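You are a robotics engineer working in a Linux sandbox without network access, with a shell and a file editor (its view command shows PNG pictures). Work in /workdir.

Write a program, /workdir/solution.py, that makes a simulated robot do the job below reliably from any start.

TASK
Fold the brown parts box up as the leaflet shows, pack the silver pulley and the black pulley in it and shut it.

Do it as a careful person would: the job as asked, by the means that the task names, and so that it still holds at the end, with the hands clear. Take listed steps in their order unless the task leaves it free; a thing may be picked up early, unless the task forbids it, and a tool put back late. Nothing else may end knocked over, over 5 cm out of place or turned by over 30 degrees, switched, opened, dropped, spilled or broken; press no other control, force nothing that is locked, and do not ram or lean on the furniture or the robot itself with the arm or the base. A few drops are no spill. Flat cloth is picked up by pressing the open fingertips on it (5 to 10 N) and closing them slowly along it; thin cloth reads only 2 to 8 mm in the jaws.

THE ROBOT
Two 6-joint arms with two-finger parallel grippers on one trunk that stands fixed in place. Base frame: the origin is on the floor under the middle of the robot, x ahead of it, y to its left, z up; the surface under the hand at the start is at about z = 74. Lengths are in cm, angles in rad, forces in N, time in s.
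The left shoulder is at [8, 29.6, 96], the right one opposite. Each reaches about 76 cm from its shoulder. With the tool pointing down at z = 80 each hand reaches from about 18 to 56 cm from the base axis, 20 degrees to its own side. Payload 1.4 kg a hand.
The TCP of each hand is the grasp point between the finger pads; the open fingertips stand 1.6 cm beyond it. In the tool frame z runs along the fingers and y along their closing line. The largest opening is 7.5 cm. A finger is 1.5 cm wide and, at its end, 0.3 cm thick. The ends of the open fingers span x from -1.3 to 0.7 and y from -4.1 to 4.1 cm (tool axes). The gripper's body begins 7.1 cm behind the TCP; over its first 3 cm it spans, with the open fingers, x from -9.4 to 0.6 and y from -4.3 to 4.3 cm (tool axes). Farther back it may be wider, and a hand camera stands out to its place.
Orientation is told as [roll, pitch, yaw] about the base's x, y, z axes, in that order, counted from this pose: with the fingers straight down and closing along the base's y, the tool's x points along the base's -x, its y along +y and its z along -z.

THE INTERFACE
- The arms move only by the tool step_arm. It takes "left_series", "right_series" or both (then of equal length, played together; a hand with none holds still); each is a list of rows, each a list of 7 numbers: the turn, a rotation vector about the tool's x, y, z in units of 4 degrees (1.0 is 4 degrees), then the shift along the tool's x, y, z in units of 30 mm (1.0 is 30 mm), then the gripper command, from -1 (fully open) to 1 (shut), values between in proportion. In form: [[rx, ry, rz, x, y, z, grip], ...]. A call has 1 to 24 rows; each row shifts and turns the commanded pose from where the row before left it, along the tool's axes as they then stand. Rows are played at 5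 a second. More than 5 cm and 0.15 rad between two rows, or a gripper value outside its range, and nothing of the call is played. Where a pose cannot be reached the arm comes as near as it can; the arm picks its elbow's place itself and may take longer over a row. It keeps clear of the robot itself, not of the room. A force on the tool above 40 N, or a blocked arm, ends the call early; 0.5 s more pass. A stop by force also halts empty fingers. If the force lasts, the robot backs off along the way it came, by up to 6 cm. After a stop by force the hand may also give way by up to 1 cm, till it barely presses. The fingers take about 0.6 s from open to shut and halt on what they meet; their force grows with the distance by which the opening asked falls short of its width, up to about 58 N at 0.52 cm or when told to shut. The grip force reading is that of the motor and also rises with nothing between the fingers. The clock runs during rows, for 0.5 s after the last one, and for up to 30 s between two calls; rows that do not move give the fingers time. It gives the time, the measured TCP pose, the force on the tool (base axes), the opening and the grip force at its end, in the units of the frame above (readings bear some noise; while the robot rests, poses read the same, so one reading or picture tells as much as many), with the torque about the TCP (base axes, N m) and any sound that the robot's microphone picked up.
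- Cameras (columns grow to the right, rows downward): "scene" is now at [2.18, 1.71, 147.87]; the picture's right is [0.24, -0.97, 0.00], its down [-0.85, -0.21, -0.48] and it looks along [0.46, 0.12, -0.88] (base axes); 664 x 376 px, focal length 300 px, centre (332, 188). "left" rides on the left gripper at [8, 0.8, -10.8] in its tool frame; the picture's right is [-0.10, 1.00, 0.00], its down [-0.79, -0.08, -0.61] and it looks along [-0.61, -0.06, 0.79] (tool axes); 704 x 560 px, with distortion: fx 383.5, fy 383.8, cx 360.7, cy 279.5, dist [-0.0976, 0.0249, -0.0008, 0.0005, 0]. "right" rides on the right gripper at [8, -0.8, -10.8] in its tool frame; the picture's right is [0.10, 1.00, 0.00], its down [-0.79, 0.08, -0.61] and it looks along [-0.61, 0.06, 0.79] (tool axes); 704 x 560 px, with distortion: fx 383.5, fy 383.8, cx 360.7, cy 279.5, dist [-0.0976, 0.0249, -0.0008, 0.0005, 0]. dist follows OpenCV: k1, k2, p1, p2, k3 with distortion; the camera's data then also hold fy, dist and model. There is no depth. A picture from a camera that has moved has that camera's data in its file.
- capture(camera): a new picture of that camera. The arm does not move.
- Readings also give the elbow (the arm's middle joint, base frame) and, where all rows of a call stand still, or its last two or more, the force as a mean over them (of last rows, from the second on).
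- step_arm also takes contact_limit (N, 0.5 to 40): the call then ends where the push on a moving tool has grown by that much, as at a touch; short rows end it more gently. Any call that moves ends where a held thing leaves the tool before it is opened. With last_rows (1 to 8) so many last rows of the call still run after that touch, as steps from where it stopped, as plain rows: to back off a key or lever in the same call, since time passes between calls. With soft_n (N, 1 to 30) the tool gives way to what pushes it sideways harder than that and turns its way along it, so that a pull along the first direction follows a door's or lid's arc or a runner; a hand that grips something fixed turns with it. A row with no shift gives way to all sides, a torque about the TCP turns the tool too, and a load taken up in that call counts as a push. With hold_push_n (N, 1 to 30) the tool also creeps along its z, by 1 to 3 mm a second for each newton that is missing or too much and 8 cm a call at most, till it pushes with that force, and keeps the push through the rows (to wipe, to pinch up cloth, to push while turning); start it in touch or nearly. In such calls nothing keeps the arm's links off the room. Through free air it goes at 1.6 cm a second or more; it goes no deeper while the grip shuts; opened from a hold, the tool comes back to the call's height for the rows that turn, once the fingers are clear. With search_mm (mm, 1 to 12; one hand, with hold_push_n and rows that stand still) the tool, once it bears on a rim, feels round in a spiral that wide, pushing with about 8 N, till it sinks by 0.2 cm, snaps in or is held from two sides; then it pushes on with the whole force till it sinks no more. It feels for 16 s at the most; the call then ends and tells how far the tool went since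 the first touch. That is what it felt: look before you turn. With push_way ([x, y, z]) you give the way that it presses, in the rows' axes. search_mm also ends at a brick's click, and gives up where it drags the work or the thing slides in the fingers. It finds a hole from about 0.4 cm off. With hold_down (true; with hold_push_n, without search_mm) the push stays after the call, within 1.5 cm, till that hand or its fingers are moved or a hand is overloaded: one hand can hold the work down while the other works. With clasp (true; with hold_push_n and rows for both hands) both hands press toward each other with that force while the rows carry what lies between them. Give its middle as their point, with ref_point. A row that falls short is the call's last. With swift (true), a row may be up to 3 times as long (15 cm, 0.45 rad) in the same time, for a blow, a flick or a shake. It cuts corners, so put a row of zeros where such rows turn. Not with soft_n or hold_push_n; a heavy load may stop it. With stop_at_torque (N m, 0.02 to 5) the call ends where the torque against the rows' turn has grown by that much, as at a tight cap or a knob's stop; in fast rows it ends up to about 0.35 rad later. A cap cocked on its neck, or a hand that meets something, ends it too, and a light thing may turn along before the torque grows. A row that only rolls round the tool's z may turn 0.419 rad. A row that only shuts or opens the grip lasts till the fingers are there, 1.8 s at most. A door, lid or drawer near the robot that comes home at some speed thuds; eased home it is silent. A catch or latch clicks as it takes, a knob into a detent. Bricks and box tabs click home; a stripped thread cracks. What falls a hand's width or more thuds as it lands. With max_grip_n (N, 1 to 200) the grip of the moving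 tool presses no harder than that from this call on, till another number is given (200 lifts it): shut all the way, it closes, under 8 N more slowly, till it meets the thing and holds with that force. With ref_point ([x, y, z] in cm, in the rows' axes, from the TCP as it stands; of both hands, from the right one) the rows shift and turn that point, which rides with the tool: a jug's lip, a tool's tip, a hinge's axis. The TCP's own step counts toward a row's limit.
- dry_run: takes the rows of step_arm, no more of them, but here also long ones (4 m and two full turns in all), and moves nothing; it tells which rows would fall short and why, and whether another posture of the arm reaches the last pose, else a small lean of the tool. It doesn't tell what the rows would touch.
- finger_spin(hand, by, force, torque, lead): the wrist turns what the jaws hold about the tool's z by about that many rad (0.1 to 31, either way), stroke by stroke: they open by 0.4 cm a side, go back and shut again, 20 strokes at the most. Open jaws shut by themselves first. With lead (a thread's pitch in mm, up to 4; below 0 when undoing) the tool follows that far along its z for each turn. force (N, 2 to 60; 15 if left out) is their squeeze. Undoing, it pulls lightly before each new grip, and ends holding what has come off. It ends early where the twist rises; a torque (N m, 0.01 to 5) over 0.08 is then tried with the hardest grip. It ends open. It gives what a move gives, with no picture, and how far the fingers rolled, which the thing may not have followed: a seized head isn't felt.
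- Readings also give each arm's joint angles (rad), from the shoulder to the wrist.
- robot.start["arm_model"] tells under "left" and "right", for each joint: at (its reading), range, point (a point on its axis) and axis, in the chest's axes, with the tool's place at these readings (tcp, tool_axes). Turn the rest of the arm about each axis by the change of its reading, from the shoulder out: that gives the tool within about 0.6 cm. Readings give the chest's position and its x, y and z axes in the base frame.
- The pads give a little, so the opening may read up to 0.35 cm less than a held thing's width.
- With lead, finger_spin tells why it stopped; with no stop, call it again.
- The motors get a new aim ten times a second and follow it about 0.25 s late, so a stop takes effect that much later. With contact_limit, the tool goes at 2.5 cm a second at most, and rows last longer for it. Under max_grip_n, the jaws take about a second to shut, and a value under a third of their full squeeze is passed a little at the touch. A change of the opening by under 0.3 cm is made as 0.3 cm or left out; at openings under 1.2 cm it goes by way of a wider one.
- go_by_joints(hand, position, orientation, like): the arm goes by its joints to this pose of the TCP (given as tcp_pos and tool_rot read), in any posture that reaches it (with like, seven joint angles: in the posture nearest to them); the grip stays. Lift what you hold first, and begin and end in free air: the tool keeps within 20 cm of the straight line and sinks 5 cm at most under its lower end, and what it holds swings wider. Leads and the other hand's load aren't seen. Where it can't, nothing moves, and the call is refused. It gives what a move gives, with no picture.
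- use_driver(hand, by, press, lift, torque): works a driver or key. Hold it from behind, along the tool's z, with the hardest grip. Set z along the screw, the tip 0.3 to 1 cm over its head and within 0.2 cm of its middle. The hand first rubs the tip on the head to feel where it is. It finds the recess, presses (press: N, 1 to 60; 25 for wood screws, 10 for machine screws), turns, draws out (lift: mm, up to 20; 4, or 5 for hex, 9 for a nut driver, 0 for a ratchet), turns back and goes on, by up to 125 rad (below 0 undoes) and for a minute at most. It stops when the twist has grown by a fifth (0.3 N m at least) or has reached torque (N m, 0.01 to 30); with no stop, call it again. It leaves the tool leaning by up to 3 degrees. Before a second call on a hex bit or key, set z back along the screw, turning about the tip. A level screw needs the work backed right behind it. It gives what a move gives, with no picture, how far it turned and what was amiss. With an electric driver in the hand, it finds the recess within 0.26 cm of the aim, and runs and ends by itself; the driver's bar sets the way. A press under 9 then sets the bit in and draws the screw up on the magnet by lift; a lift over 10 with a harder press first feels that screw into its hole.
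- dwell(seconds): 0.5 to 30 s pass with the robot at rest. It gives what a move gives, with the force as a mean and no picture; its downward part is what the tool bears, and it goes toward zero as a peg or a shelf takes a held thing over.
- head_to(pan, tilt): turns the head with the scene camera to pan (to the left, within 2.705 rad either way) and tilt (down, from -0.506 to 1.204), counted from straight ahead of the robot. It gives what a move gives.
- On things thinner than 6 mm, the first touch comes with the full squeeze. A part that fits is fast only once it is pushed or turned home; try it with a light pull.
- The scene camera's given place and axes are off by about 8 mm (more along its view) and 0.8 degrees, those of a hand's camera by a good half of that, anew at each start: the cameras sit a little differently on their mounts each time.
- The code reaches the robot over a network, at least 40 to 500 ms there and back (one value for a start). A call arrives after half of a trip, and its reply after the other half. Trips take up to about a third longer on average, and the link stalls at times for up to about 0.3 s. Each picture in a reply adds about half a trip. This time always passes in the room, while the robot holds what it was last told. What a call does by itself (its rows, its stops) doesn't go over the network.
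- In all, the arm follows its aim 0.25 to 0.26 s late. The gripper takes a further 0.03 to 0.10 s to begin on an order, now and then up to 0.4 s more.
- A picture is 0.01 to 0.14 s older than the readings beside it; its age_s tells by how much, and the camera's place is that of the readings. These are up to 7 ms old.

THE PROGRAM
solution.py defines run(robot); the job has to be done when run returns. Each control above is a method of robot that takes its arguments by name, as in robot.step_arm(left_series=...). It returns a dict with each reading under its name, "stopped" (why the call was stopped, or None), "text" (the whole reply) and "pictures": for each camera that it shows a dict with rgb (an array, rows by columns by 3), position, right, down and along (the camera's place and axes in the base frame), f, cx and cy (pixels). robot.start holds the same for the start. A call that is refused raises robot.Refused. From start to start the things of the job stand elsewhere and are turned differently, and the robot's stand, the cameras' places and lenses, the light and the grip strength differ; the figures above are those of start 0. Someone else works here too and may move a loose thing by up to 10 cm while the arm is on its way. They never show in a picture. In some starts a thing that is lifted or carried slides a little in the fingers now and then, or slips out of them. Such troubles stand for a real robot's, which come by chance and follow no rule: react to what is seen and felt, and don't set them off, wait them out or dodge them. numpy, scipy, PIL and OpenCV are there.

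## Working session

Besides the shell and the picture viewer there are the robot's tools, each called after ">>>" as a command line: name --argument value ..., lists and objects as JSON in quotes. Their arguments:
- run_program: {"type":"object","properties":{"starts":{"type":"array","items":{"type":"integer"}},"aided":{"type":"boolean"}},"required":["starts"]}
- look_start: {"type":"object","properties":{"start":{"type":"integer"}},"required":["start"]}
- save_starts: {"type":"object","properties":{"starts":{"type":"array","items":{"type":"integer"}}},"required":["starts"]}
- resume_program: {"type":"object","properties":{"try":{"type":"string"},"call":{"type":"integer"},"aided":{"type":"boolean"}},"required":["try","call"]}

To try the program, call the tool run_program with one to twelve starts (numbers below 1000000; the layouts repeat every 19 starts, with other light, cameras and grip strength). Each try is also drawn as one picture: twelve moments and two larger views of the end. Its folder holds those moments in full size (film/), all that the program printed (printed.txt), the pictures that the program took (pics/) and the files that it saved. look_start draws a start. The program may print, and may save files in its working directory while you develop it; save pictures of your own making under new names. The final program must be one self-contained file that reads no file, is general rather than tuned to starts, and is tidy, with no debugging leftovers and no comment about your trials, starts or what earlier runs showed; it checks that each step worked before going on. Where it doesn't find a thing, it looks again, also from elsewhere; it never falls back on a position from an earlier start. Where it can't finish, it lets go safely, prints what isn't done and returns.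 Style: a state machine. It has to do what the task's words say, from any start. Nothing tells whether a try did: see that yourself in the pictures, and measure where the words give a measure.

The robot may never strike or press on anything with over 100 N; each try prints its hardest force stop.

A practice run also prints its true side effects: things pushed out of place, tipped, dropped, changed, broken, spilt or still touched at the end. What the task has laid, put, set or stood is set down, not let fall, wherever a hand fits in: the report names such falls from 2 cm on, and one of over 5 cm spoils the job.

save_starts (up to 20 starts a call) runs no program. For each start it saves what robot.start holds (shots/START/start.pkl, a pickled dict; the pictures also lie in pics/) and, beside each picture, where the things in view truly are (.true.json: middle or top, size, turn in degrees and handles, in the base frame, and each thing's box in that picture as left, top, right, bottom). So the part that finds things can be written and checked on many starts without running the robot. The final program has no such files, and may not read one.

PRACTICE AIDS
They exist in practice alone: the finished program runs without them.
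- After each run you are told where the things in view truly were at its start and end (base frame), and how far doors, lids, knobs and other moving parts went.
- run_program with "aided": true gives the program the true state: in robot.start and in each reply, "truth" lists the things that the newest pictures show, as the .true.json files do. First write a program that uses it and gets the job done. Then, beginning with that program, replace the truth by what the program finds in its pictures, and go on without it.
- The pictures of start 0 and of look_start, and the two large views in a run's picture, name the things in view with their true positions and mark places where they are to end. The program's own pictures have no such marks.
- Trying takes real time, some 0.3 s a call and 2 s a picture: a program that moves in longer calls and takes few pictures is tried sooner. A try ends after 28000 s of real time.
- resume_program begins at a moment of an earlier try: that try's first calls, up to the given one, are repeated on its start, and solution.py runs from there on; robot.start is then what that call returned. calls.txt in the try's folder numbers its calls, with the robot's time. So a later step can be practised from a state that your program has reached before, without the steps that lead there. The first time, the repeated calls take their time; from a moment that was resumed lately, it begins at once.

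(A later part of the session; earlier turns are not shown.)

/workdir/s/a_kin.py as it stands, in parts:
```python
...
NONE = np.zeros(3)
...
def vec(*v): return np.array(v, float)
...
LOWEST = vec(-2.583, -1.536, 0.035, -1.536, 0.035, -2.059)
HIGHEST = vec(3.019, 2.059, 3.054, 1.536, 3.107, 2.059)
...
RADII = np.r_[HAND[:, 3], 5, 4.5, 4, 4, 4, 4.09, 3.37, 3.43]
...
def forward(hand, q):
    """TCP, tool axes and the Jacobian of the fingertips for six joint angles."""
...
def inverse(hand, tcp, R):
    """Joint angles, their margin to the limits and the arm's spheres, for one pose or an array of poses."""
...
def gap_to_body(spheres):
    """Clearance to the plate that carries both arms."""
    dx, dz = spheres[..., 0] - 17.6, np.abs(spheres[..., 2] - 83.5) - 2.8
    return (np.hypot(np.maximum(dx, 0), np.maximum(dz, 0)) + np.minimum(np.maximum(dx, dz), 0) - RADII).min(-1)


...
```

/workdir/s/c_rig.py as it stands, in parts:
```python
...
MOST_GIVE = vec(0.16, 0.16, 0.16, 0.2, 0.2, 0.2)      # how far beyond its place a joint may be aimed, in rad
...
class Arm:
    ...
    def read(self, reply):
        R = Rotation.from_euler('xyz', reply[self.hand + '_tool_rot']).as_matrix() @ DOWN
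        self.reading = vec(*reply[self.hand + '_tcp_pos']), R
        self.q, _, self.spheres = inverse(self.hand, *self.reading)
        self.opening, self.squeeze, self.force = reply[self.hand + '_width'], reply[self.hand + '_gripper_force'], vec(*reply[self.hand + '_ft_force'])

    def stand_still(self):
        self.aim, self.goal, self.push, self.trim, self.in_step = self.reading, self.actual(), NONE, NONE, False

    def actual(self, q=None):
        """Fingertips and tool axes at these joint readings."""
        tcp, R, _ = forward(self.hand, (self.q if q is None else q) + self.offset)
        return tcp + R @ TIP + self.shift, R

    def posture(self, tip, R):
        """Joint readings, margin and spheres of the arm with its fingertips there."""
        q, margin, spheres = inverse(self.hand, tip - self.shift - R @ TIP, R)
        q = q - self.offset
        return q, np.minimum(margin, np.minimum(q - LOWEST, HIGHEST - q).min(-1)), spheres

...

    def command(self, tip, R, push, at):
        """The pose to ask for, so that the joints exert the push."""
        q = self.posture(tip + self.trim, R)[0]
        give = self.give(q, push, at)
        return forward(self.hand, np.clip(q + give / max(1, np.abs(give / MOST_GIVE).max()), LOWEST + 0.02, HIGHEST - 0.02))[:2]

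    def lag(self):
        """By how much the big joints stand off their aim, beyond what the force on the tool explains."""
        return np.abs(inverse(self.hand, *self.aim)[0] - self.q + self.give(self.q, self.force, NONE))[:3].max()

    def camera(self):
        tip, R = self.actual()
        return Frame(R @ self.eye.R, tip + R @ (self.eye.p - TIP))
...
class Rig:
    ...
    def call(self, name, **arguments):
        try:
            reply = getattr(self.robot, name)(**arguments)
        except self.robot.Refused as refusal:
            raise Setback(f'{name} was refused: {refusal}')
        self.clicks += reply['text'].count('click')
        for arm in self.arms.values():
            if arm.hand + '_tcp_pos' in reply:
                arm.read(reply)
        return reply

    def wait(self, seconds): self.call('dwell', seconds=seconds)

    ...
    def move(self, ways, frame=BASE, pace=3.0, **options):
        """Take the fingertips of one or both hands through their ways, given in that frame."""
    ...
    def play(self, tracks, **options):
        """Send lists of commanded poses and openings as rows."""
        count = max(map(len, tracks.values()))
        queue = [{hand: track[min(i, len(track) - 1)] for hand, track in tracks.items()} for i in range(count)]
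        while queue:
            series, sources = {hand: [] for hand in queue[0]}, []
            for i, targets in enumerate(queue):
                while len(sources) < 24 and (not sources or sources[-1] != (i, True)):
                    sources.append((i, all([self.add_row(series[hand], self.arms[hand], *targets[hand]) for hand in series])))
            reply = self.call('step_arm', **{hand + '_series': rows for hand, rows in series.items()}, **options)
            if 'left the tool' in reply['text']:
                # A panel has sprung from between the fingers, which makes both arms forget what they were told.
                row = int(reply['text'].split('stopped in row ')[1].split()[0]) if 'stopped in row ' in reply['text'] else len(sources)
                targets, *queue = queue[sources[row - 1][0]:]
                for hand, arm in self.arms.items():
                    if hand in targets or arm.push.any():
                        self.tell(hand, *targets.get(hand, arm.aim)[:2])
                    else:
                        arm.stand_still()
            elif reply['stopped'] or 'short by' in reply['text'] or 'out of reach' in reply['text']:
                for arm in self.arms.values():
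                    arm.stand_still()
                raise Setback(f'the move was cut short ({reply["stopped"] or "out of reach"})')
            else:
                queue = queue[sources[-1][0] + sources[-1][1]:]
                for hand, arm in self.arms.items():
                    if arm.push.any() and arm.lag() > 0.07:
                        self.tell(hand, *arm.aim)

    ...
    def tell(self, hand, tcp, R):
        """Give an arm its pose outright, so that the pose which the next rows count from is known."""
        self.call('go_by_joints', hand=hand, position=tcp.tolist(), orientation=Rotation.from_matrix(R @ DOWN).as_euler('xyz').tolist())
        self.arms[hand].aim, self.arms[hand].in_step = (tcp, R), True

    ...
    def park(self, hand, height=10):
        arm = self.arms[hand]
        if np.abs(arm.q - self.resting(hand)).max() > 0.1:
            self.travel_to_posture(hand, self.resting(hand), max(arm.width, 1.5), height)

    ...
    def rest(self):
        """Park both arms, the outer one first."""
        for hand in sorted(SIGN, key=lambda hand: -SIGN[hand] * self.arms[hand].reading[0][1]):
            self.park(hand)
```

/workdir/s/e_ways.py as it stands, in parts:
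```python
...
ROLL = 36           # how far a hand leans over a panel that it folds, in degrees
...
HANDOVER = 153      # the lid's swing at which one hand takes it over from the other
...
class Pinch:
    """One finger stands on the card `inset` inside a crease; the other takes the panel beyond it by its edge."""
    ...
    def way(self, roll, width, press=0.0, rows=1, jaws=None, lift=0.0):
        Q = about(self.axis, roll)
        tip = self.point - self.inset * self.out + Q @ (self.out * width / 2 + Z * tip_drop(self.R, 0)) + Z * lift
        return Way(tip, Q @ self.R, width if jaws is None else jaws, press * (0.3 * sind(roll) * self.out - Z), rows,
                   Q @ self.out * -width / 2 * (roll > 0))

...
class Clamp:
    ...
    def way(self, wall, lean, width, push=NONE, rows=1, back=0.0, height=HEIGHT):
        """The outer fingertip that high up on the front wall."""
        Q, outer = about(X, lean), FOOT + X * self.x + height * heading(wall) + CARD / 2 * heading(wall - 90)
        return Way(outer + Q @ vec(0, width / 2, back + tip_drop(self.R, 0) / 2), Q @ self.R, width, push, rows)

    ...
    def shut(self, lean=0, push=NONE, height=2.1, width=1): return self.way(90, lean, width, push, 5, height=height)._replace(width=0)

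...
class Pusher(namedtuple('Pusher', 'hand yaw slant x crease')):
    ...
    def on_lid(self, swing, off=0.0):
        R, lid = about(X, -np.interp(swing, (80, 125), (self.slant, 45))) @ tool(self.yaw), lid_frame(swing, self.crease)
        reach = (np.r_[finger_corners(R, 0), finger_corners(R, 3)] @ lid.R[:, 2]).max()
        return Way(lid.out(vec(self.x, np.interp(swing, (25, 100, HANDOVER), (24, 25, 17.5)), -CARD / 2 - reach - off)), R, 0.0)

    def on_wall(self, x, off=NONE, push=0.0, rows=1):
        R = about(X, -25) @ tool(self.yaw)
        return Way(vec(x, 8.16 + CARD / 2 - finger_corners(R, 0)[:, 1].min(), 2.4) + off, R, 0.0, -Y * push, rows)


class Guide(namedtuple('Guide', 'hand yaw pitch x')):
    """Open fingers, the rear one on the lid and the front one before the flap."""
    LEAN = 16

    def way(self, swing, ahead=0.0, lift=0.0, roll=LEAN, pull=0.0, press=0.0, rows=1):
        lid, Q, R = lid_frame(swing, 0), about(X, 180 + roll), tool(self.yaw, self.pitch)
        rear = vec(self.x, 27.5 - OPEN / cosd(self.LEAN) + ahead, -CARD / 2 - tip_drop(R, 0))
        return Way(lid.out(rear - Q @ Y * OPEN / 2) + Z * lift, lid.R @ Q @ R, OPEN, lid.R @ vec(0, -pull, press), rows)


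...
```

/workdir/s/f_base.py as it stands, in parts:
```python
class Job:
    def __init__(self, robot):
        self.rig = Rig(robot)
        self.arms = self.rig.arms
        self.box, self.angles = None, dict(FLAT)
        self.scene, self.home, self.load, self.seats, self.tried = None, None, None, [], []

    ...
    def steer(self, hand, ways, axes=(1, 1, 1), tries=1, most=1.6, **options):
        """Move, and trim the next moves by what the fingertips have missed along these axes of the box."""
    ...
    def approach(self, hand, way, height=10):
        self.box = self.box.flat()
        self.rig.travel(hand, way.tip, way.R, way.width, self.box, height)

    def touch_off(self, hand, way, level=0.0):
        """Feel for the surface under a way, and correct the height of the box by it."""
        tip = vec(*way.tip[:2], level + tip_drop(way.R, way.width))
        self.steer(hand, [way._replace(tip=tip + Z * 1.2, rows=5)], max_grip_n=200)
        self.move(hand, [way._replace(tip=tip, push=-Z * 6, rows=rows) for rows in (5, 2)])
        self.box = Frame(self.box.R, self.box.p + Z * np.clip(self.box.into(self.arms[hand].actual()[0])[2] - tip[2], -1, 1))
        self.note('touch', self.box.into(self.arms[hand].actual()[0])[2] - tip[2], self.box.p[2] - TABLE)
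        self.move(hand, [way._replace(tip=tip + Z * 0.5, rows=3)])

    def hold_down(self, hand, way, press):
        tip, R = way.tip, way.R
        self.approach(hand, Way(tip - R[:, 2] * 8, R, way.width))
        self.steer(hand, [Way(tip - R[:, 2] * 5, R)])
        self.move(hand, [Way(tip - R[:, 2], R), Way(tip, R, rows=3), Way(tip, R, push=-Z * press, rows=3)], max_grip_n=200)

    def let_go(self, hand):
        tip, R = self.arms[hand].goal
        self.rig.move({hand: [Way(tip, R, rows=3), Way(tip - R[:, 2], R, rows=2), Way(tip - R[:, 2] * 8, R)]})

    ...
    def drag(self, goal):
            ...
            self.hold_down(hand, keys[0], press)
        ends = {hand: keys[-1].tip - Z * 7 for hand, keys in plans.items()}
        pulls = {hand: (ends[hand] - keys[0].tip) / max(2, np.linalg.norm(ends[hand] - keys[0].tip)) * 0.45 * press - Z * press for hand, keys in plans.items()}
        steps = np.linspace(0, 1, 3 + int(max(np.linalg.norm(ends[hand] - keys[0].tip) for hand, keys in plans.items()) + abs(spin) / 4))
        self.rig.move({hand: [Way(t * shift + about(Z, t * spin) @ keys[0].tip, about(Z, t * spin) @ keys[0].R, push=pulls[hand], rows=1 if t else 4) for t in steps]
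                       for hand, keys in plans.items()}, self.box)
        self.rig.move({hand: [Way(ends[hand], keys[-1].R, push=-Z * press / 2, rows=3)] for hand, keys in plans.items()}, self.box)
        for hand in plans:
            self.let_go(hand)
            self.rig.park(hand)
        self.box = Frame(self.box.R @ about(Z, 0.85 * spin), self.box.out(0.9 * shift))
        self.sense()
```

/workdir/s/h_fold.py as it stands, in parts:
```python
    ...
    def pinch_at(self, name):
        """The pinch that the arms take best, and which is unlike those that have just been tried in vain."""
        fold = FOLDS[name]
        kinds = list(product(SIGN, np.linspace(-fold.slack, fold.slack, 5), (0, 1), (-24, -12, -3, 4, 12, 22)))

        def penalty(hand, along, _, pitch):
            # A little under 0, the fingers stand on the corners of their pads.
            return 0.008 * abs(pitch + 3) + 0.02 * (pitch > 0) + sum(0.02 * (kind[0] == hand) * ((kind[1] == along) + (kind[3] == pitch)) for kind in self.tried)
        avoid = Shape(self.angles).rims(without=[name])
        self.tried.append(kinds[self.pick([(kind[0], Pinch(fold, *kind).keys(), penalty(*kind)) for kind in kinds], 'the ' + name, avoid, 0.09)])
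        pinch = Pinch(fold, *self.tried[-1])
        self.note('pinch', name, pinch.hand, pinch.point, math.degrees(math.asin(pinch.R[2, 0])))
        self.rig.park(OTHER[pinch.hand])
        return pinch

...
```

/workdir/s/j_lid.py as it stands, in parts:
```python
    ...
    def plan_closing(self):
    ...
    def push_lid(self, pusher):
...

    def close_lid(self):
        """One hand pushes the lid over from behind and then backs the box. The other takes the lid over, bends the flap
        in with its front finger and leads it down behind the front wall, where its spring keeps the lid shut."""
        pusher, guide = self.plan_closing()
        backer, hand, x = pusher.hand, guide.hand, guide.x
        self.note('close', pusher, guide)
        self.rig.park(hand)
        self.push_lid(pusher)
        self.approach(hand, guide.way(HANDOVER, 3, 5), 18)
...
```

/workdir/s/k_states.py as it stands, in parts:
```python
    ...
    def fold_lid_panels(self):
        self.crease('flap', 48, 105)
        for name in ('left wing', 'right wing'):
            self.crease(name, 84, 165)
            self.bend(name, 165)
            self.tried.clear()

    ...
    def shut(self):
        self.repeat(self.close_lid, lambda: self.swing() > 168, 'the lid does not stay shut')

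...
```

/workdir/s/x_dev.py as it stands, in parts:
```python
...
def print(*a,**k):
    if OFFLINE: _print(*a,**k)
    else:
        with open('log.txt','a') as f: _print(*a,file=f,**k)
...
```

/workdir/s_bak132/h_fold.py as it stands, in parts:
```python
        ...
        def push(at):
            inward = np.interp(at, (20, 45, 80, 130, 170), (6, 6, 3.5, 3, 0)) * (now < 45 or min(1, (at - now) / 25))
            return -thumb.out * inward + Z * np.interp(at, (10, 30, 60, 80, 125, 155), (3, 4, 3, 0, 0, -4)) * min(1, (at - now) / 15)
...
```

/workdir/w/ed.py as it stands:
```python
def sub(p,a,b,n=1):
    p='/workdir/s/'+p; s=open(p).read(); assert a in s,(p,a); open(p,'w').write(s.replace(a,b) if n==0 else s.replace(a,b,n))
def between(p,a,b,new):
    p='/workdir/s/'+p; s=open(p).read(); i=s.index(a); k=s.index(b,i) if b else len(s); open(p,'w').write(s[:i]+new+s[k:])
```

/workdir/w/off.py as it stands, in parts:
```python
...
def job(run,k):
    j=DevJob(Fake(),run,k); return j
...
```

```bash
cd /workdir; sed -n '20,137p' s/a_kin.py; sed -n '1,/^FOLDS/p' s/e_ways.py
```

```text
def vec(*v): return np.array(v, float)
def unit(v): return np.asarray(v, float) / np.linalg.norm(v)
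def sind(a): return math.sin(math.radians(a))
def cosd(a): return math.cos(math.radians(a))
def turn(v): return Rotation.from_rotvec(v).as_matrix()
def rotvec(R): return Rotation.from_matrix(R).as_rotvec()
def about(axis, degrees): return turn(np.asarray(axis, float) * math.radians(degrees))
def rot_x(a): return np.array([[1, 0, 0], [0, math.cos(a), -math.sin(a)], [0, math.sin(a), math.cos(a)]])
def rot_y(a): return np.array([[math.cos(a), 0, math.sin(a)], [0, 1, 0], [-math.sin(a), 0, math.cos(a)]])
def rot_z(a): return np.array([[math.cos(a), -math.sin(a), 0], [math.sin(a), math.cos(a), 0], [0, 0, 1]])


def tool(yaw, pitch=0.0, roll=0.0):
    """Tool axes for angles in degrees, counted from the fingers pointing down."""
    return rot_z(math.radians(yaw)) @ rot_y(math.radians(pitch)) @ rot_x(math.radians(roll)) @ DOWN


class Frame(namedtuple('Frame', 'R p')):
    """Axes and origin of a thing in the base frame."""

    @classmethod
    def on_table(cls, x, y, yaw): return cls(rot_z(math.radians(yaw)), vec(x, y, TABLE))

    @property
    def yaw(self): return math.degrees(math.atan2(self.R[1, 0], self.R[0, 0]))
    def flat(self): return Frame.on_table(*self.p[:2], self.yaw)
    def out(self, points): return np.asarray(points) @ self.R.T + self.p
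    def into(self, points): return (np.asarray(points) - self.p) @ self.R


BASE = Frame(np.eye(3), NONE)


def apart(a, b):
    """How far two places on the table differ; four degrees count as a centimetre."""
    return math.hypot(*(a.p - b.p)[:2], (a.yaw - b.yaw) / 4)


# ---------------------------------------------------------------- arm kinematics

SIGN = {'left': 1, 'right': -1}
OTHER = {'left': 'right', 'right': 'left'}
LOWEST = vec(-2.583, -1.536, 0.035, -1.536, 0.035, -2.059)
HIGHEST = vec(3.019, 2.059, 3.054, 1.536, 3.107, 2.059)
STIFFNESS = vec(80, 80, 80, 10, 10, 10)         # N m per rad
UPPER_ARM, FOREARM, ELBOW_BEND, WRIST = 26.4, math.hypot(24.5, 6), math.atan2(6, 24.5), 7.4
FLANGE_TO_TCP = vec(-4.4, 0, -16.63)
TIP = vec(-0.27, 0, 1.82)                       # end of the fingers in the tool frame
APEX = vec(0.52, 0, 1.5)                        # the corner of a fingertip that the hand camera sees
# Spheres (x, y, z, radius; tool frame) round a hand, and the radii along the forearm and wrist.
HAND = np.array([[-.4, 1, -.39, 1.19], [-4.47, 1.73, -5.44, 1.03], [-2.13, 4.88, -6.69, 1.34], [-6.83, 4.81, -9.3, .3],
                 [-6.24, 1.21, -17.13, 5.43], [9.8, 1.2, -11.6, 1.7], [2.35, .47, -12.92, 1.4]])
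HAND = np.r_[HAND, HAND * [1, -1, 1, 1]]
RADII = np.r_[HAND[:, 3], 5, 4.5, 4, 4, 4, 4.09, 3.37, 3.43]
BULK = np.r_[HAND[:, 2] < -6, [True] * 8]       # the spheres that are not on the fingers


def shoulder(hand): return vec(6, 30 * SIGN[hand], 96)


def forward(hand, q):
    """TCP, tool axes and the Jacobian of the fingertips for six joint angles."""
    s = SIGN[hand]
    A = rot_z(-s * q[0])
    across, points = A[:, 1], [shoulder(hand), shoulder(hand) + 2 * A[:, 0]]
    for angle, link in ((q[1], (0, 0, UPPER_ARM)), (q[2] - math.pi / 2, (24.5, 0, 6)), (q[3] - math.pi / 2, (0, 0, -WRIST))):
        A = A @ rot_y(angle)
        points.append(points[-1] + A @ link)
    B = A @ rot_x(s * (q[4] - math.pi / 2)) @ rot_z(s * q[5])
    tcp, R = points[4] + B @ FLANGE_TO_TCP, B @ DOWN
    axes = np.array([-s * Z, across, across, across, s * A[:, 0], s * B[:, 2]])
    return tcp, R, np.c_[np.cross(axes, tcp + R @ TIP - np.array(points + points[4:])), axes].T


def inverse(hand, tcp, R):
    """Joint angles, their margin to the limits and the arm's spheres, for one pose or an array of poses."""
    s, A = SIGN[hand], R @ DOWN
    flange = tcp - A @ FLANGE_TO_TCP
    W = flange - shoulder(hand)
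    azimuth = np.arctan2(W[..., 1], W[..., 0])
    c, n = np.cos(azimuth), np.sin(azimuth)
    ahead = c[..., None] * A[..., 0, :] + n[..., None] * A[..., 1, :]
    aside = c[..., None] * A[..., 1, :] - n[..., None] * A[..., 0, :]
    tilt = np.arctan2(ahead[..., 2], A[..., 2, 2])
    r, z = np.hypot(W[..., 0], W[..., 1]) - 2 + WRIST * np.sin(tilt), W[..., 2] + WRIST * np.cos(tilt)
    span = np.hypot(r, z)
    bend = np.arccos(np.clip((span ** 2 - UPPER_ARM ** 2 - FOREARM ** 2) / (2 * UPPER_ARM * FOREARM), -1, 1))
    lift = np.arctan2(r, z) - np.arctan2(FOREARM * np.sin(bend), UPPER_ARM + FOREARM * np.cos(bend))
    q = np.stack([-s * azimuth, lift, bend + ELBOW_BEND, tilt - lift - bend - ELBOW_BEND + math.pi,
                  math.pi / 2 - s * np.arcsin(np.clip(aside[..., 2], -1, 1)), s * np.arctan2(aside[..., 0], aside[..., 1])], -1)
    margin = np.minimum(np.minimum(q - LOWEST, HIGHEST - q).min(-1), (UPPER_ARM + FOREARM - span) / 10)

    def point(r, z): return shoulder(hand) + np.stack([(r + 2) * c, (r + 2) * n, z], -1)
    elbow, wrist = point(UPPER_ARM * np.sin(lift), UPPER_ARM * np.cos(lift)), point(r, z)
    links = np.stack([elbow + t * (wrist - elbow) for t in np.linspace(0, 1, 6)] + [(wrist + flange) / 2, flange], -2)
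    return q, margin, np.concatenate([tcp[..., None, :] + np.einsum('...ij,kj->...ki', R, HAND[:, :3]), links], -2)


def gap_to_body(spheres):
    """Clearance to the plate that carries both arms."""
    dx, dz = spheres[..., 0] - 17.6, np.abs(spheres[..., 2] - 83.5) - 2.8
    return (np.hypot(np.maximum(dx, 0), np.maximum(dz, 0)) + np.minimum(np.maximum(dx, dz), 0) - RADII).min(-1)


def rooms_between(arm, others):
    """The room that an arm leaves to each of several others; any of them may take a number of postures."""
    distance = cdist(arm.reshape(-1, 3), others.reshape(-1, 3)).reshape(-1, len(RADII), others.size // 3).min(0) - RADII[:, None]
    return (distance.min(0).reshape(len(others), -1, len(RADII)) - RADII).min((1, 2)) / 20 - 0.18


def gap_to_hand(points, tips, R, widths):
    """Least clearance between some points and the fingers and body of a hand, for an array of poses."""
    x, y, z = np.moveaxis(np.einsum('...ji,...nj->...ni', R, points - tips[..., None, :]), -1, 0)
    aside = np.abs(y) - widths[..., None] / 2
    finger = np.max([z, x - 0.85, (-x - 0.75 + 0.8 * z) / 1.28, -aside, aside - 0.3 + 0.2 * z, -z - 9], 0)
    return np.minimum(finger, np.max([z + 8.9, x - 1, -x - 9.2, np.abs(y) - 4.9], 0)).min(-1)


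# ---------------------------------------------------------------- the job

ROLL = 36           # how far a hand leans over a panel that it folds, in degrees
COMFORT = 0.13      # least joint margin of a planned pose, in rad
LEAST_ROOM = 0.04
GRIP_HEIGHT = 0.6   # of the fingertips over the underside of a pulley
BRIDGE = 0.66       # width of the wall top
HANDOVER = 153      # the lid's swing at which one hand takes it over from the other
SEATS = [(-3.7, 1.2, CARD), (3.1, -1.0, CARD)]      # of the pulleys in the box
FLAT = dict.fromkeys(NAMES[1:], 0.0)
PATIENCE = 5        # setbacks in one state


class Pinch:
    """One finger stands on the card `inset` inside a crease; the other takes the panel beyond it by its edge."""

    def __init__(self, fold, hand, along, flip, pitch):
        self.fold, self.hand, self.out = fold, hand, vec(*fold.outward, 0)
        self.axis = np.cross(self.out, Z)
        self.point = vec(*fold.point, CARD) + along * self.axis
        self.R = tool(math.degrees(math.atan2(self.out[1], self.out[0])) - 90 + 180 * flip, pitch)
        self.inset, self.level = 3.0, 0.0

    def way(self, roll, width, press=0.0, rows=1, jaws=None, lift=0.0):
        Q = about(self.axis, roll)
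        tip = self.point - self.inset * self.out + Q @ (self.out * width / 2 + Z * tip_drop(self.R, 0)) + Z * lift
        return Way(tip, Q @ self.R, width if jaws is None else jaws, press * (0.3 * sind(roll) * self.out - Z), rows,
                   Q @ self.out * -width / 2 * (roll > 0))

    def standing(self, roll, width, press=0.0, draw=0.0, rows=1, jaws=None, lift=0.0):
        """All the load on the inner finger; the roll counts from the level at which the outer one meets the edge."""
        way = self.way(roll, width, 0, rows, jaws, lift)
        return way._replace(R=about(self.axis, self.level) @ way.R, push=-Z * press - self.out * draw, at=-self.out * width / 2)

    def keys(self): return [self.way(0, 6, lift=7), self.way(-6, 6, lift=-2), self.way(ROLL + 4, 4, lift=-4), self.way(0, 6), self.way(ROLL, 4)]

    def edge(self, angle, short=0.0):
        """How far out from the crease and how high over the card the panel's outer face is, that short of its edge."""
        along = self.fold.length - short
        return along * cosd(angle) + CARD / 2 * sind(angle), along * sind(angle) - CARD / 2 * (1 + cosd(angle))

    def bearing(self, angle, short, roll, width, push, rows):
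        """The outer fingertip alone on the panel, that short of its edge."""
        Q, (out, up) = about(self.axis, roll), self.edge(angle, short)
        return Way(self.point + self.out * out + Z * up + Q @ (Z * tip_drop(self.R, 0) - self.out * width / 2), Q @ self.R, width, push, rows)

    def fingertip_short(self):
        """How far short of the edge of a panel that leans over the outer fingertip gets."""
        return max(0.9, self.fold.length - CARD - self.inset * sind(ROLL))

    def holding(self, roll, width, height):
        """The angle of a panel whose edge is held that high on the outer finger; this also tells the true inset."""
        angle = math.degrees(math.asin(min(1, (width * sind(roll) + height * cosd(roll) + CARD) / self.fold.length)))
        self.inset = np.clip(width * cosd(roll) - height * sind(roll) - self.edge(angle)[0], 0.9, self.inset)
        return angle

    def course(self, now, height, angle):
        """Rolls and openings that take the panel over to an angle. Its edge keeps its place on the finger for as long as friction holds it."""
        short, angles = self.fingertip_short(), np.linspace(now + 5, angle, 16)
        free = min([at for at in angles if at - self.touching(at, height)[0] > 48] + [100])
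        steps = [self.touching(at, np.interp(at, (free, 120), (height, short))) if at < 120 else self.touching(at, 0, short) for at in angles]
        return np.minimum(steps, (ROLL, OPEN))

    def touching(self, angle, height, short=0.0):
        """Roll and opening at which that point of the panel lies that high on the outer finger."""
        out, up = self.edge(angle, short)
        span = math.hypot(self.inset + out, up)
        return math.degrees(math.atan2(up, self.inset + out) - math.asin(min(1, height / span))), math.sqrt(max(span ** 2 - height ** 2, 0))


# slack: how far along the crease a pinch may sit; load: the force that bears on the panel when it is bent right over
Fold = namedtuple('Fold', 'point outward length slack load', defaults=(0,))
FOLDS = {'right side': Fold((9.15, 0), (1, 0), 3.92, 4, 23), 'left side': Fold((-9.15, 0), (-1, 0), 3.92, 4, 23),
```

```bash
cd /workdir; cat w/off.py | head -40; cat > /tmp/a.py <<'E'
exec(open('/workdir/w/off.py').read())
for h,q in [('left',[0.95,0.52,2.13,0.42,1.55,-0.63]),('left',[0.96,0.61,2.19,0.43,1.44,-0.61]),('left',[0.94,0.54,2.09,0.5,1.54,-0.65]),('left',[0.94,0.63,2.14,0.44,1.46,-0.65]),
 ('left',[0.43,0.23,2.6,0.21,1.5,-1.16]),('left',[0.43,0.3,2.65,0.27,1.45,-1.15]),('left',[0.41,0.24,2.58,0.22,1.53,-1.19]),('left',[0.4,0.32,2.63,0.28,1.44,-1.17]),
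 ('right',[1.05,0.65,1.88,0.41,1.43,-0.53]),('right',[1.06,0.76,1.94,0.5,1.38,-0.51]),('right',[1.01,0.63,1.9,0.41,1.4,-0.59]),('right',[1.01,0.75,1.99,0.45,1.39,-0.57])]:
    tcp,R,_=forward(h,np.array(q)); s=inverse(h,tcp,R)[2]
    dx,dz=s[:,0]-17.6,np.abs(s[:,2]-83.5)-2.8
    g=np.hypot(np.maximum(dx,0),np.maximum(dz,0))+np.minimum(np.maximum(dx,dz),0)-RADII; i=g.argmin()
    print(h,tcp.round(1),R[:,2].round(2),R[:,0].round(2),'gap %.2f'%g[i],i,s[i].round(1))
j=job('209_start20',303); print(j.box.p,j.box.yaw,j.arms['left'].offset,j.arms['left'].shift)
j=job('209_start54',996); print(j.box.p,j.box.yaw,j.arms['left'].offset,j.arms['left'].shift)
E
python3 /tmp/a.py
```

```text
OFFLINE=1
import sys,glob,pickle,time
src=''.join(open(f).read() for f in sorted(glob.glob('/workdir/s/[a-x]_*.py')))
exec(src)
def loadv(f):
    d=unplain(pickle.load(open(f,'rb'))); p=d['pic']
    cam=d['eye'] or Frame(np.array([p['right'],p['down'],p['along']]).T,p['position'])
    return View(p,cam,d['box']),d
def draw(v,angles,sc=1):
    im=cv2.resize(v.rgb,None,fx=sc,fy=sc,interpolation=cv2.INTER_CUBIC); sh=Shape(angles); e=v.edges(sh)
    if not len(e.panel): return im
    _,st,cl=v.answers(e,2 if v.close else 1)
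    for p,s,c,b,g in zip(e.pixels,st.max(1),cl,e.bare,e.sign):
        col=(0,0,255) if not c else (255,0,0) if s<0.035 else (0,255,0) if b else (255,255,0) if g==1 else (0,255,255) if g<0 else (255,255,255)
        cv2.circle(im,tuple(np.round(((p+.5)*sc-.5)*16).astype(int).tolist()),int(14 if sc==1 else 20),col,-1,cv2.LINE_AA,4)
    return im
def mont(ims,cols,out='/workdir/w/a.png'):
    H=max(i.shape[0] for i in ims);W=max(i.shape[1] for i in ims); o=np.zeros((H*((len(ims)+cols-1)//cols),W*cols,3),'u1')
    for k,i in enumerate(ims): o[k//cols*H:k//cols*H+i.shape[0],k%cols*W:k%cols*W+i.shape[1]]=i
    cv2.imwrite(out,o[...,::-1])
def ang(A): return ' '.join(f'{SHORT[k]}={A[k]:.1f}' for k in A if abs(A[k])>1.5)
def loads(f):
    d=unplain(pickle.load(open(f,'rb'))); box=d['before'][0].flat()
    return [View(r['pic'],r['eye'],box) for r in d['raw']],d
class Fake:
    class Refused(Exception): pass
    def __init__(s): s.start=pickle.load(open('/workdir/shots/6/start.pkl','rb'))
def job(run,k):
    j=DevJob(Fake(),run,k); return j
class Stop(Exception): pass
def dry(j,f,*a):
    """run a step up to its first call to the robot"""
    def stop(*a,**k): raise Stop()
    j.rig.call=stop; j.rig.park=stop; box=j.box; t=time.time()
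    j.drag=lambda g: setattr(j,'box',g)
    try: getattr(j,f)(*a)
    except Stop: pass
    except Setback as e: print('SETBACK',e)
    print('  %.1fs'%(time.time()-t)); j.box=box
def table(j,f,*a,xs=(33,36,39,42,45,48),ys=(-2,2,6,10,14),yaw=0):
left [25.4  6.8 75.9] [ 0.02 -0.07 -1.  ] [ 0.01  1.   -0.07] gap 1.36 9 [20.3  5.2 82.6]
left [20.8  9.5 72.8] [-0.16 -0.   -0.99] [-0.01  1.   -0.  ] gap -0.78 9 [17.   7.4 80.1]
left [25.2  7.4 76.1] [-0.02 -0.03 -1.  ] [ 0.02  1.   -0.03] gap 1.44 9 [20.4  5.5 82.9]
left [22.5  8.8 72.8] [-0.13 -0.01 -0.99] [ 0.01  1.   -0.01] gap -0.22 9 [18.5  6.8 80. ]
left [27.1 23.4 75.9] [ 0.06 -0.11 -0.99] [ 0.03  0.99 -0.11] gap 2.86 9 [21.8 22.1 82.4]
left [22.  24.9 74.1] [-0.12 -0.08 -0.99] [-0.    1.   -0.08] gap -1.01 9 [17.9 23.3 81.5]
left [28.  24.1 76.1] [ 0.08 -0.08 -0.99] [ 0.03  1.   -0.08] gap 3.64 9 [22.6 22.7 82.5]
left [22.4 25.1 74. ] [-0.13 -0.09 -0.99] [-0.01  1.   -0.09] gap -0.50 9 [18.4 23.5 81.4]
right [24.8  3.1 76. ] [-0.02  0.24 -0.97] [ 0.02 -0.97 -0.24] gap 1.13 2 [20.1  3.4 83. ]
right [20.2 -2.6 71.7] [-0.19  0.04 -0.98] [-0.01 -1.   -0.04] gap -0.58 3 [17.3  3.9 82. ]
right [25.8  2.2 76.3] [-0.04  0.26 -0.97] [ 0.04 -0.96 -0.26] gap 2.11 2 [21.1  2.3 83.4]
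right [21.5 -4.1 71.1] [-0.18  0.06 -0.98] [-0.   -1.   -0.06] gap 0.54 3 [18.4  2.2 81.5]
[37.16  8.19 74.  ] 1.62666415827541 [-0.03 -0.    0.01 -0.01 -0.03  0.01] [ 0.42 -1.32  0.22]
[36.99  7.87 74.  ] 1.3928490399534883 [-0.    0.    0.01  0.09 -0.    0.05] [ 1.75  1.35 -0.02]
```

```bash
cd /workdir; cp -r s s_bak209; cat > /tmp/e.py <<'E'
exec(open('/workdir/w/ed.py').read())
between('c_rig.py',"    def command(self, tip, R, push, at):","    def lag(self):",'''    def command(self, tip, R, push, at):
        """The pose to ask for, so that the joints exert the push. The robot refuses one that would meet its body,
        so a hand that presses down close to the body also pushes away from it."""
        q = self.posture(tip + self.trim, R)[0]
        for away in np.arange(0, 0.25 * abs(push[2]) + 0.01, 0.3):
            give = self.give(q, push, at) + self.give(q, X * away, NONE)
            pose = forward(self.hand, np.clip(q + give / max(1, np.abs(give / MOST_GIVE).max()), LOWEST + 0.02, HIGHEST - 0.02))[:2]
            if gap_to_body(inverse(self.hand, *pose)[2]) > 1.2:
                break
        return pose

''')
sub('c_rig.py',"""                for arm in self.arms.values():
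                    arm.stand_still()
                raise""","""                for hand, arm in self.arms.items():
                    arm.stand_still()
                    if not reply['stopped']:
                        self.tell(hand, *arm.aim)
                raise""")
sub('e_ways.py',"def keys(self): return [self.way(0, 6, lift=7), self.way(-6, 6, lift=-2), self.way(ROLL + 4, 4, lift=-4), self.way(0, 6), self.way(ROLL, 4)]",
"""def keys(self, flat):
        \"\"\"The extreme poses of the work on a panel; a flat one is taken with wider jaws.\"\"\"
        return [self.way(0, 6, lift=7), self.way(-6, 7.4 if flat else 6, lift=-2), self.way(ROLL + 4, 4, lift=-4), self.way(0, 6), self.way(ROLL, 4)]""")
sub('h_fold.py',"Pinch(fold, *kind).keys()","Pinch(fold, *kind).keys(self.angles[name] < 9)")
sub('k_states.py',"for name in ('left wing', 'right wing'):","for name in ('right wing', 'left wing'):")
sub('e_ways.py',"LEAN = 16","LEAN = 19")
between('j_lid.py',"    def close_lid(self):","        self.let_go(hand)\n        self.rig.rest()\n        self.angles.update({'lid': 88",'''    def tuck_flap(self, pusher, guide, start, lean):
        """Bend the flap in with the front finger, lead it down behind the front wall and press on the lid. Tells whether the lid went down."""
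        backer, hand, arm = pusher.hand, guide.hand, self.arms[guide.hand]
        for ahead, pull in ((2, 0), (1.3, 2), (0.6, 4), (0, 6), (0, 7)):
            self.rig.move({backer: [pusher.on_wall(guide.x, push=pull, rows=3)], hand: [guide.way(start, ahead, roll=lean, pull=pull, rows=3)]}, self.box)
        for swing in np.linspace(start + 1, 172, 7):
            ahead = np.clip(ahead + (arm.goal[0] - arm.actual()[0]) @ self.box.R[:, 1] - 0.2, -1.2, 0)
            self.steer(hand, [guide.way(swing, ahead, roll=np.interp(swing, (169, 172), (lean, 17)), pull=7, rows=2)], axes=Z)
        self.rig.move({backer: [pusher.on_wall(guide.x, push=1, rows=4)], hand: [guide.way(173, 1.0, roll=14, rows=4)]}, self.box)
        for swing, ahead, roll, press in ((173, 1.8, 9, 0), (174, 2, 2, 0), (177, 2, -4, 2), (180, 2, -6, 6), (180, 2, -6, 14)):
            self.steer(hand, [guide.way(swing, ahead, roll=roll, press=press, rows=4)], axes=Y)
        gap = (arm.actual()[0] - arm.goal[0])[2]
        print(f'  lid: {gap:.1f} cm over its place')
        return gap < 0.6

    def close_lid(self):
        """One hand pushes the lid over from behind and then backs the box. The other takes the lid over and tucks its flap in,
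        whose spring keeps the lid shut."""
        pusher, guide = self.plan_closing()
        backer, hand, x = pusher.hand, guide.hand, guide.x
        self.rig.park(hand)
        self.push_lid(pusher)
        self.approach(hand, guide.way(HANDOVER, 3, 5), 18)
        self.steer(hand, [guide.way(HANDOVER + 2, 3, rows=5)], tries=2, max_grip_n=200)
        self.move(backer, [pusher.on_lid(HANDOVER, 2), pusher.on_wall(x, vec(0, 2, 5))])
        self.steer(backer, [pusher.on_wall(x, Y * 1.2, rows=4), pusher.on_wall(x, Y * 0.3, rows=3)])
        self.tucked = self.tuck_flap(pusher, guide, HANDOVER + 4, guide.LEAN)
        for lean in (22, 25):
            if not self.tucked:
                self.arms[hand].trim = NONE
                self.steer(hand, [guide.way(170, 3, roll=0, rows=4), guide.way(165, 3, roll=lean, rows=5)], tries=2)
                self.tucked = self.tuck_flap(pusher, guide, 166, lean)
        self.move(backer, [pusher.on_wall(x, Y * 1.5, rows=3), pusher.on_wall(x, vec(0, 4, 9))])
        self.rig.wait(15)
''')
sub('k_states.py',"lambda: self.swing() > 168","lambda: self.tucked and self.swing() > 168")
sub('f_base.py',"self.scene, self.home, self.load, self.seats, self.tried = None, None, None, [], []","self.scene, self.home, self.load, self.seats, self.tried, self.tucked = None, None, None, [], [], False")
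between('f_base.py',"    def touch_off(self","    def hold_down(self","")
E
python3 /tmp/e.py; grep -n "touch_off" s/*.py; sed -n 1,19p s/a_kin.py; cat s/g_ready.py
```

```text
import math
from collections import namedtuple
from contextlib import suppress
from itertools import product

import cv2
import numpy as np
from scipy.optimize import least_squares
from scipy.spatial.distance import cdist
from scipy.spatial.transform import Rotation

# ---------------------------------------------------------------- geometry helpers

X, Y, Z = np.eye(3)
NONE = np.zeros(3)
DOWN = np.diag([-1., 1., -1.])      # tool axes with the fingers straight down
TABLE = 74.0


    # ---- getting ready

    def survey(self):
        """Find the blank and what stands round it with the scene camera."""
        self.rig.rest()
        for pan, tilt in ((0.1, 1.02), (0.45, 0.95), (-0.3, 0.95)):
            self.rig.call('head_to', pan=pan, tilt=tilt)
            self.scene, self.box = None, Frame.on_table(42, 15, 0)
            view = self.view('scene')
            view.box = search_box(view, self.angles, 22, 60)
            fit_box([view], self.angles, FIXED, (24, 12, 6, 3))
            if view.fit(self.angles) > 0.45:
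                self.box, self.rig.bench = view.box.flat(), Bench(view)
                return self.spot_pulleys(view)
        raise Setback('the blank is not in sight')

    def viewpoints(self, hand, height, count=8):
        """Poses in which a hand's camera sees much of the blank, with the joints as different as may be."""
        arm, random = self.arms[hand], np.random.default_rng(0)
        tips = random.uniform((27, -15, TABLE + height), (56, 40, TABLE + height + 5), (2500, 3))
        axes = np.array([tool(*angles) for angles in random.uniform((-120, -30, -28), (120, 20, 28), (len(tips), 3))])
        seen = arm.mount.into(np.einsum('nji,nkj->nki', axes, self.box.out(RIM[RIM_CREASE == 0][::4]) - tips[:, None]) + TIP)
        u, v = np.moveaxis(np.abs(seen[..., :2] / np.maximum(seen[..., 2:], 0.1) + [0, 0.3]), -1, 0)
        merit = np.sum((u < 0.8) * (v < 0.36) * np.minimum(1, 25 / np.linalg.norm(seen, axis=-1)), 1) * (self.rig.room(hand, tips, axes)[0] > 0.2)
        good = np.argsort(-merit)[:max(20, np.sum(merit > 0.55 * merit.max()))]
        joints, chosen = arm.posture(tips[good], axes[good])[0] * [2, 2, 2, 1, 1, 0.7], [0]
        while len(chosen) < count:
            chosen.append(np.argmax(cdist(joints, joints[chosen]).min(1)))
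        return [(tips[i], axes[i]) for i in good[chosen]]

    def calibrate(self, hand, height):
        """Learn from a hand's pictures of the blank where its camera and fingertips truly are."""
        arm, sightings = self.arms[hand], []
        first = not arm.offset.any()
        for tip, R in self.viewpoints(hand, height):
            try:
                self.rig.travel(hand, tip, R, OPEN)
            except Setback:
                continue
            view = self.view(hand)
            arm.find_fingertips(view)
            view.play = vec(0.08, 0.08, 0.1, 3, 3, 2)
            if first:
                view.box = search_box(view, self.angles, 6, 9)
            fit_box([view], self.angles, FIXED, (40, 24, 24, 12, 6, 3, 2))
            self.note('sighting', hand, view.fit(self.angles), self.box.into(view.box.p), np.degrees(rotvec(view.box.R @ self.box.R.T)))
            if view.fit(self.angles) > 0.45:
                sightings.append((arm.q, view.camera_for(self.box)))
                if first:
                    arm.calibrate(sightings)
        self.rig.park(hand)
        before = self.box
        self.sense()
        if apart(self.box, before) > 0.7 or len(sightings) < 4:
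            arm.forget(first)
            raise Setback(f'the {hand} hand has not seen the blank well')
        self.box = before
        self.note('calibrated', hand, arm.calibrate(sightings), np.degrees(arm.offset), arm.shift, len(arm.apexes), np.std(arm.apexes, 0))

    def calibrate_scene(self):
        view = self.view('scene')
        view.play = vec(0.015, 0.015, 0.06, 1.5, 1.5, 1)
        fit_box([view], self.angles, FIXED, (24, 12, 6, 3, 2))
        self.scene = view.camera_for(self.box)

    def best_place(self, y):
        """The place on the mat near that line where the box suits both hands best."""
        places = [Frame.on_table(x, y + dy, yaw) for x in np.arange(32, 46, 0.5) for dy in (0, -3, 3) for yaw in range(-12, 13, 3)]
        places.sort(key=lambda place: abs(place.p[0] - 40) + abs(place.p[1] - y) / 2 + abs(place.yaw) / 4)
        return next(filter(self.fits, places), self.box)

    # ---- the pulleys

    def spot_pulleys(self, view=None):
        """Note where the pulleys lie that have not been set down in the box."""
        if view is None:
            self.rig.rest()
        places = self.rig.bench.spot_pulleys(view or self.view('scene'), self.arms.values())
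        self.note('pulleys', places)
        if len(places) < 2:
            raise Setback('a pulley is not in sight')

        def near(place, seat): return np.linalg.norm(place - self.box.out(seat)[:2]) < 3
        self.seats = [seat for seat in self.seats if any(near(place, seat) for place in places)]
        self.rig.bench.pulleys = [place for place in places if not any(near(place, seat) for seat in self.seats)]

    def grasp_at(self, place, upright):
        """The best hand and tool axes for a pulley at a place, and their worth."""
        grasps = [(hand, tool(yaw, pitch)) for hand in SIGN for yaw in range(-180, 180, 15) for pitch in ((0, -10, 10) if upright else (0, -15, -28, -40, 15, 28))]
        options = [(hand, [Way(self.box.into(vec(*place, TABLE) + grip_offset(R) + Z * dz), self.box.R.T @ R, OPEN) for dz in (0, 8)],
                    0.15 * abs(R[2, 0]) + 0.15 * (hand == 'left')) for hand, R in grasps]
        bench, loose = self.rig.bench, self.rig.bench.pulleys
        bench.pulleys = [other for other in loose if other is not place]
        others = [vec(*other, TABLE) + ring(PULLEY_RADIUS, z) for other in bench.pulleys for z in (1, PULLEY_HEIGHT)]
        worth, i = self.best(options, np.concatenate([self.obstacles(), *map(self.box.into, others)]))
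        bench.pulleys = loose
        return *grasps[i], worth

    def take(self, place, upright):
        """Pick up the pulley that lies near a place by its rim."""
        bench = self.rig.bench
        bench.pulleys = [other for other in bench.pulleys if other is not place]
        hand, R, worth = self.grasp_at(place, upright)
        self.note('grasp', hand, place, R[:, 0], float(worth))
        if worth == -np.inf:
            raise Setback('the hands do not reach a pulley')
        arm = self.arms[hand]
        self.rig.park(OTHER[hand])

        def way(lift, width=None, rows=1): return Way(self.box.into(vec(*place, TABLE) + grip_offset(R) + Z * lift), self.box.R.T @ R, width, rows=rows)
        self.approach(hand, way(8, OPEN))
        for reach, least, lift in ((3, 0.1, 3.2), (1.5, 0.06, 0)):
            place = ring_place(self.view(hand), place, reach, least)
            self.note('ring', place)
            if place is None:
                raise Setback('the pulley has moved')
            self.steer(hand, [way(lift, rows=5)], tries=2, max_grip_n=200)
        self.move(hand, [way(0, 0.0, 6), way(0, 0.0, 3)], max_grip_n=45)
        self.load = hand
        self.move(hand, [way(1.5, rows=3)])
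        self.note('gripped', arm.opening, arm.squeeze)
        self.check_load()

    def check_load(self):
        if not 4.4 < self.arms[self.load].opening < 5.7:
            raise Setback('the pulley is not in the fingers')

    def carry(self, spots):
        """Carry the pulley over the best of some spots, as low as what lies between allows. Returns the way to set it down."""
        hand, arm = self.load, self.arms[self.load]
        (tip, R), wide = arm.goal, arm.opening + 1.4
        tops = np.r_[self.box.out(Shape(self.angles).points()), [vec(*place, TABLE + PULLEY_HEIGHT) for place in self.rig.bench.pulleys + [(0, 0)]]]
        options = []
        for spot, spin in product(spots, range(-120, 121, 15)):
            end, shares = spot + grip_offset(about(Z, spin) @ R), np.linspace(0, 1, 7)
            line = tip + np.outer(shares, end - tip)
            near = cdist(line[:, :2], tops[:, :2]) < 6 + np.linalg.norm(line[1] - line[0])
            line[:, 2] = np.clip(np.where(near, tops[:, 2] + 0.5, TABLE).max(1), TABLE, TABLE + 4.7) + 1.2 + grip_offset(R)[2]
            track = [*zip(line, shares), (end + Z * 6.5, 1), (end, 1)]
            options.append((hand, [Way(self.box.into(p), self.box.R.T @ about(Z, t * spin) @ R, wide) for p, t in track], 0.0002 * abs(spin)))
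        worth, i = self.best(options, self.obstacles())
        self.note('put', float(worth), options[i][1][-1].tip)
        if worth == -np.inf:
            raise Setback('the hand does not reach a place for the pulley')
        *track, above, down = [way._replace(width=None) for way in options[i][1]]
        for stage in (track[:1], track[1:3], track[3:5], track[5:]):
            self.steer(hand, [way._replace(rows=3) for way in stage], axes=Z)
            self.check_load()
        self.steer(hand, track[-1:], tries=2)
        return down

    def set_down(self, way):
        hand, arm = self.load, self.arms[self.load]
        self.steer(hand, [way._replace(tip=way.tip + Z * 0.8, rows=5)])
        self.move(hand, [way._replace(push=-Z * 6, rows=5), way._replace(push=-Z * 2, rows=3)])
        self.check_load()
        arm.width, self.load = arm.opening, None
        self.move(hand, [way._replace(width=arm.width + 1.4, rows=4), way._replace(tip=way.tip + Z * 6.5, rows=6)], max_grip_n=200)

    def in_the_way(self, place): return place[1] > -23 or self.grasp_at(place, True)[2] < 0.15

    def clear_away(self):
        """Put the pulleys where they are out of the way and easy to pick up."""
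        bench = self.rig.bench
        for _ in range(5):
            self.spot_pulleys()
            pending = [place for place in bench.pulleys if self.in_the_way(place)]
            if not pending:
                return
            self.take(min(pending, key=lambda place: place[1]), False)
            spots = np.array([(x, y, TABLE) for x in range(30, 50, 3) for y in ((-26, -29) if self.load == 'right' else (-3, -6, -9))], float)
            self.set_down(self.carry(spots[(bench.on_mat(spots) > 4) & (bench.gap(spots) > 7) & (cdist(spots, self.box.out(RIM)).min(1) > 5)]))
        raise Setback('the pulleys are still in the way')

    def seat_pulley(self):
        """Set the pulley in the hand down on a free seat in the box."""
        for _ in range(3):
            planned, free = self.box, [seat for seat in SEATS if seat not in self.seats]
            way = self.carry(planned.out(free))
            self.sense()
            if apart(self.box, planned) < 1.5:
                self.set_down(way)
                return self.seats.append(min(free, key=lambda seat: np.linalg.norm(way.tip - seat)))
        raise Setback('the box does not stay in place')

    def pack(self):
        """A pulley that has slipped into the box is picked up and set down like any other."""
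        for _ in range(4):
            self.spot_pulleys()
            if not self.rig.bench.pulleys:
                return
            self.sense()
            self.pick([('right', [Way(seat + grip_offset(tool(yaw)) + Z * dz, tool(yaw), OPEN) for dz in (0, 6.5)], 0) for seat in SEATS[1:] for yaw in range(-180, 180, 10)],
                      'into the box', good=0.12)
            self.take(min(self.rig.bench.pulleys, key=lambda place: np.linalg.norm(place - self.box.p[:2])), True)
            self.seat_pulley()
        raise Setback('the pulleys are not both in the box')
```

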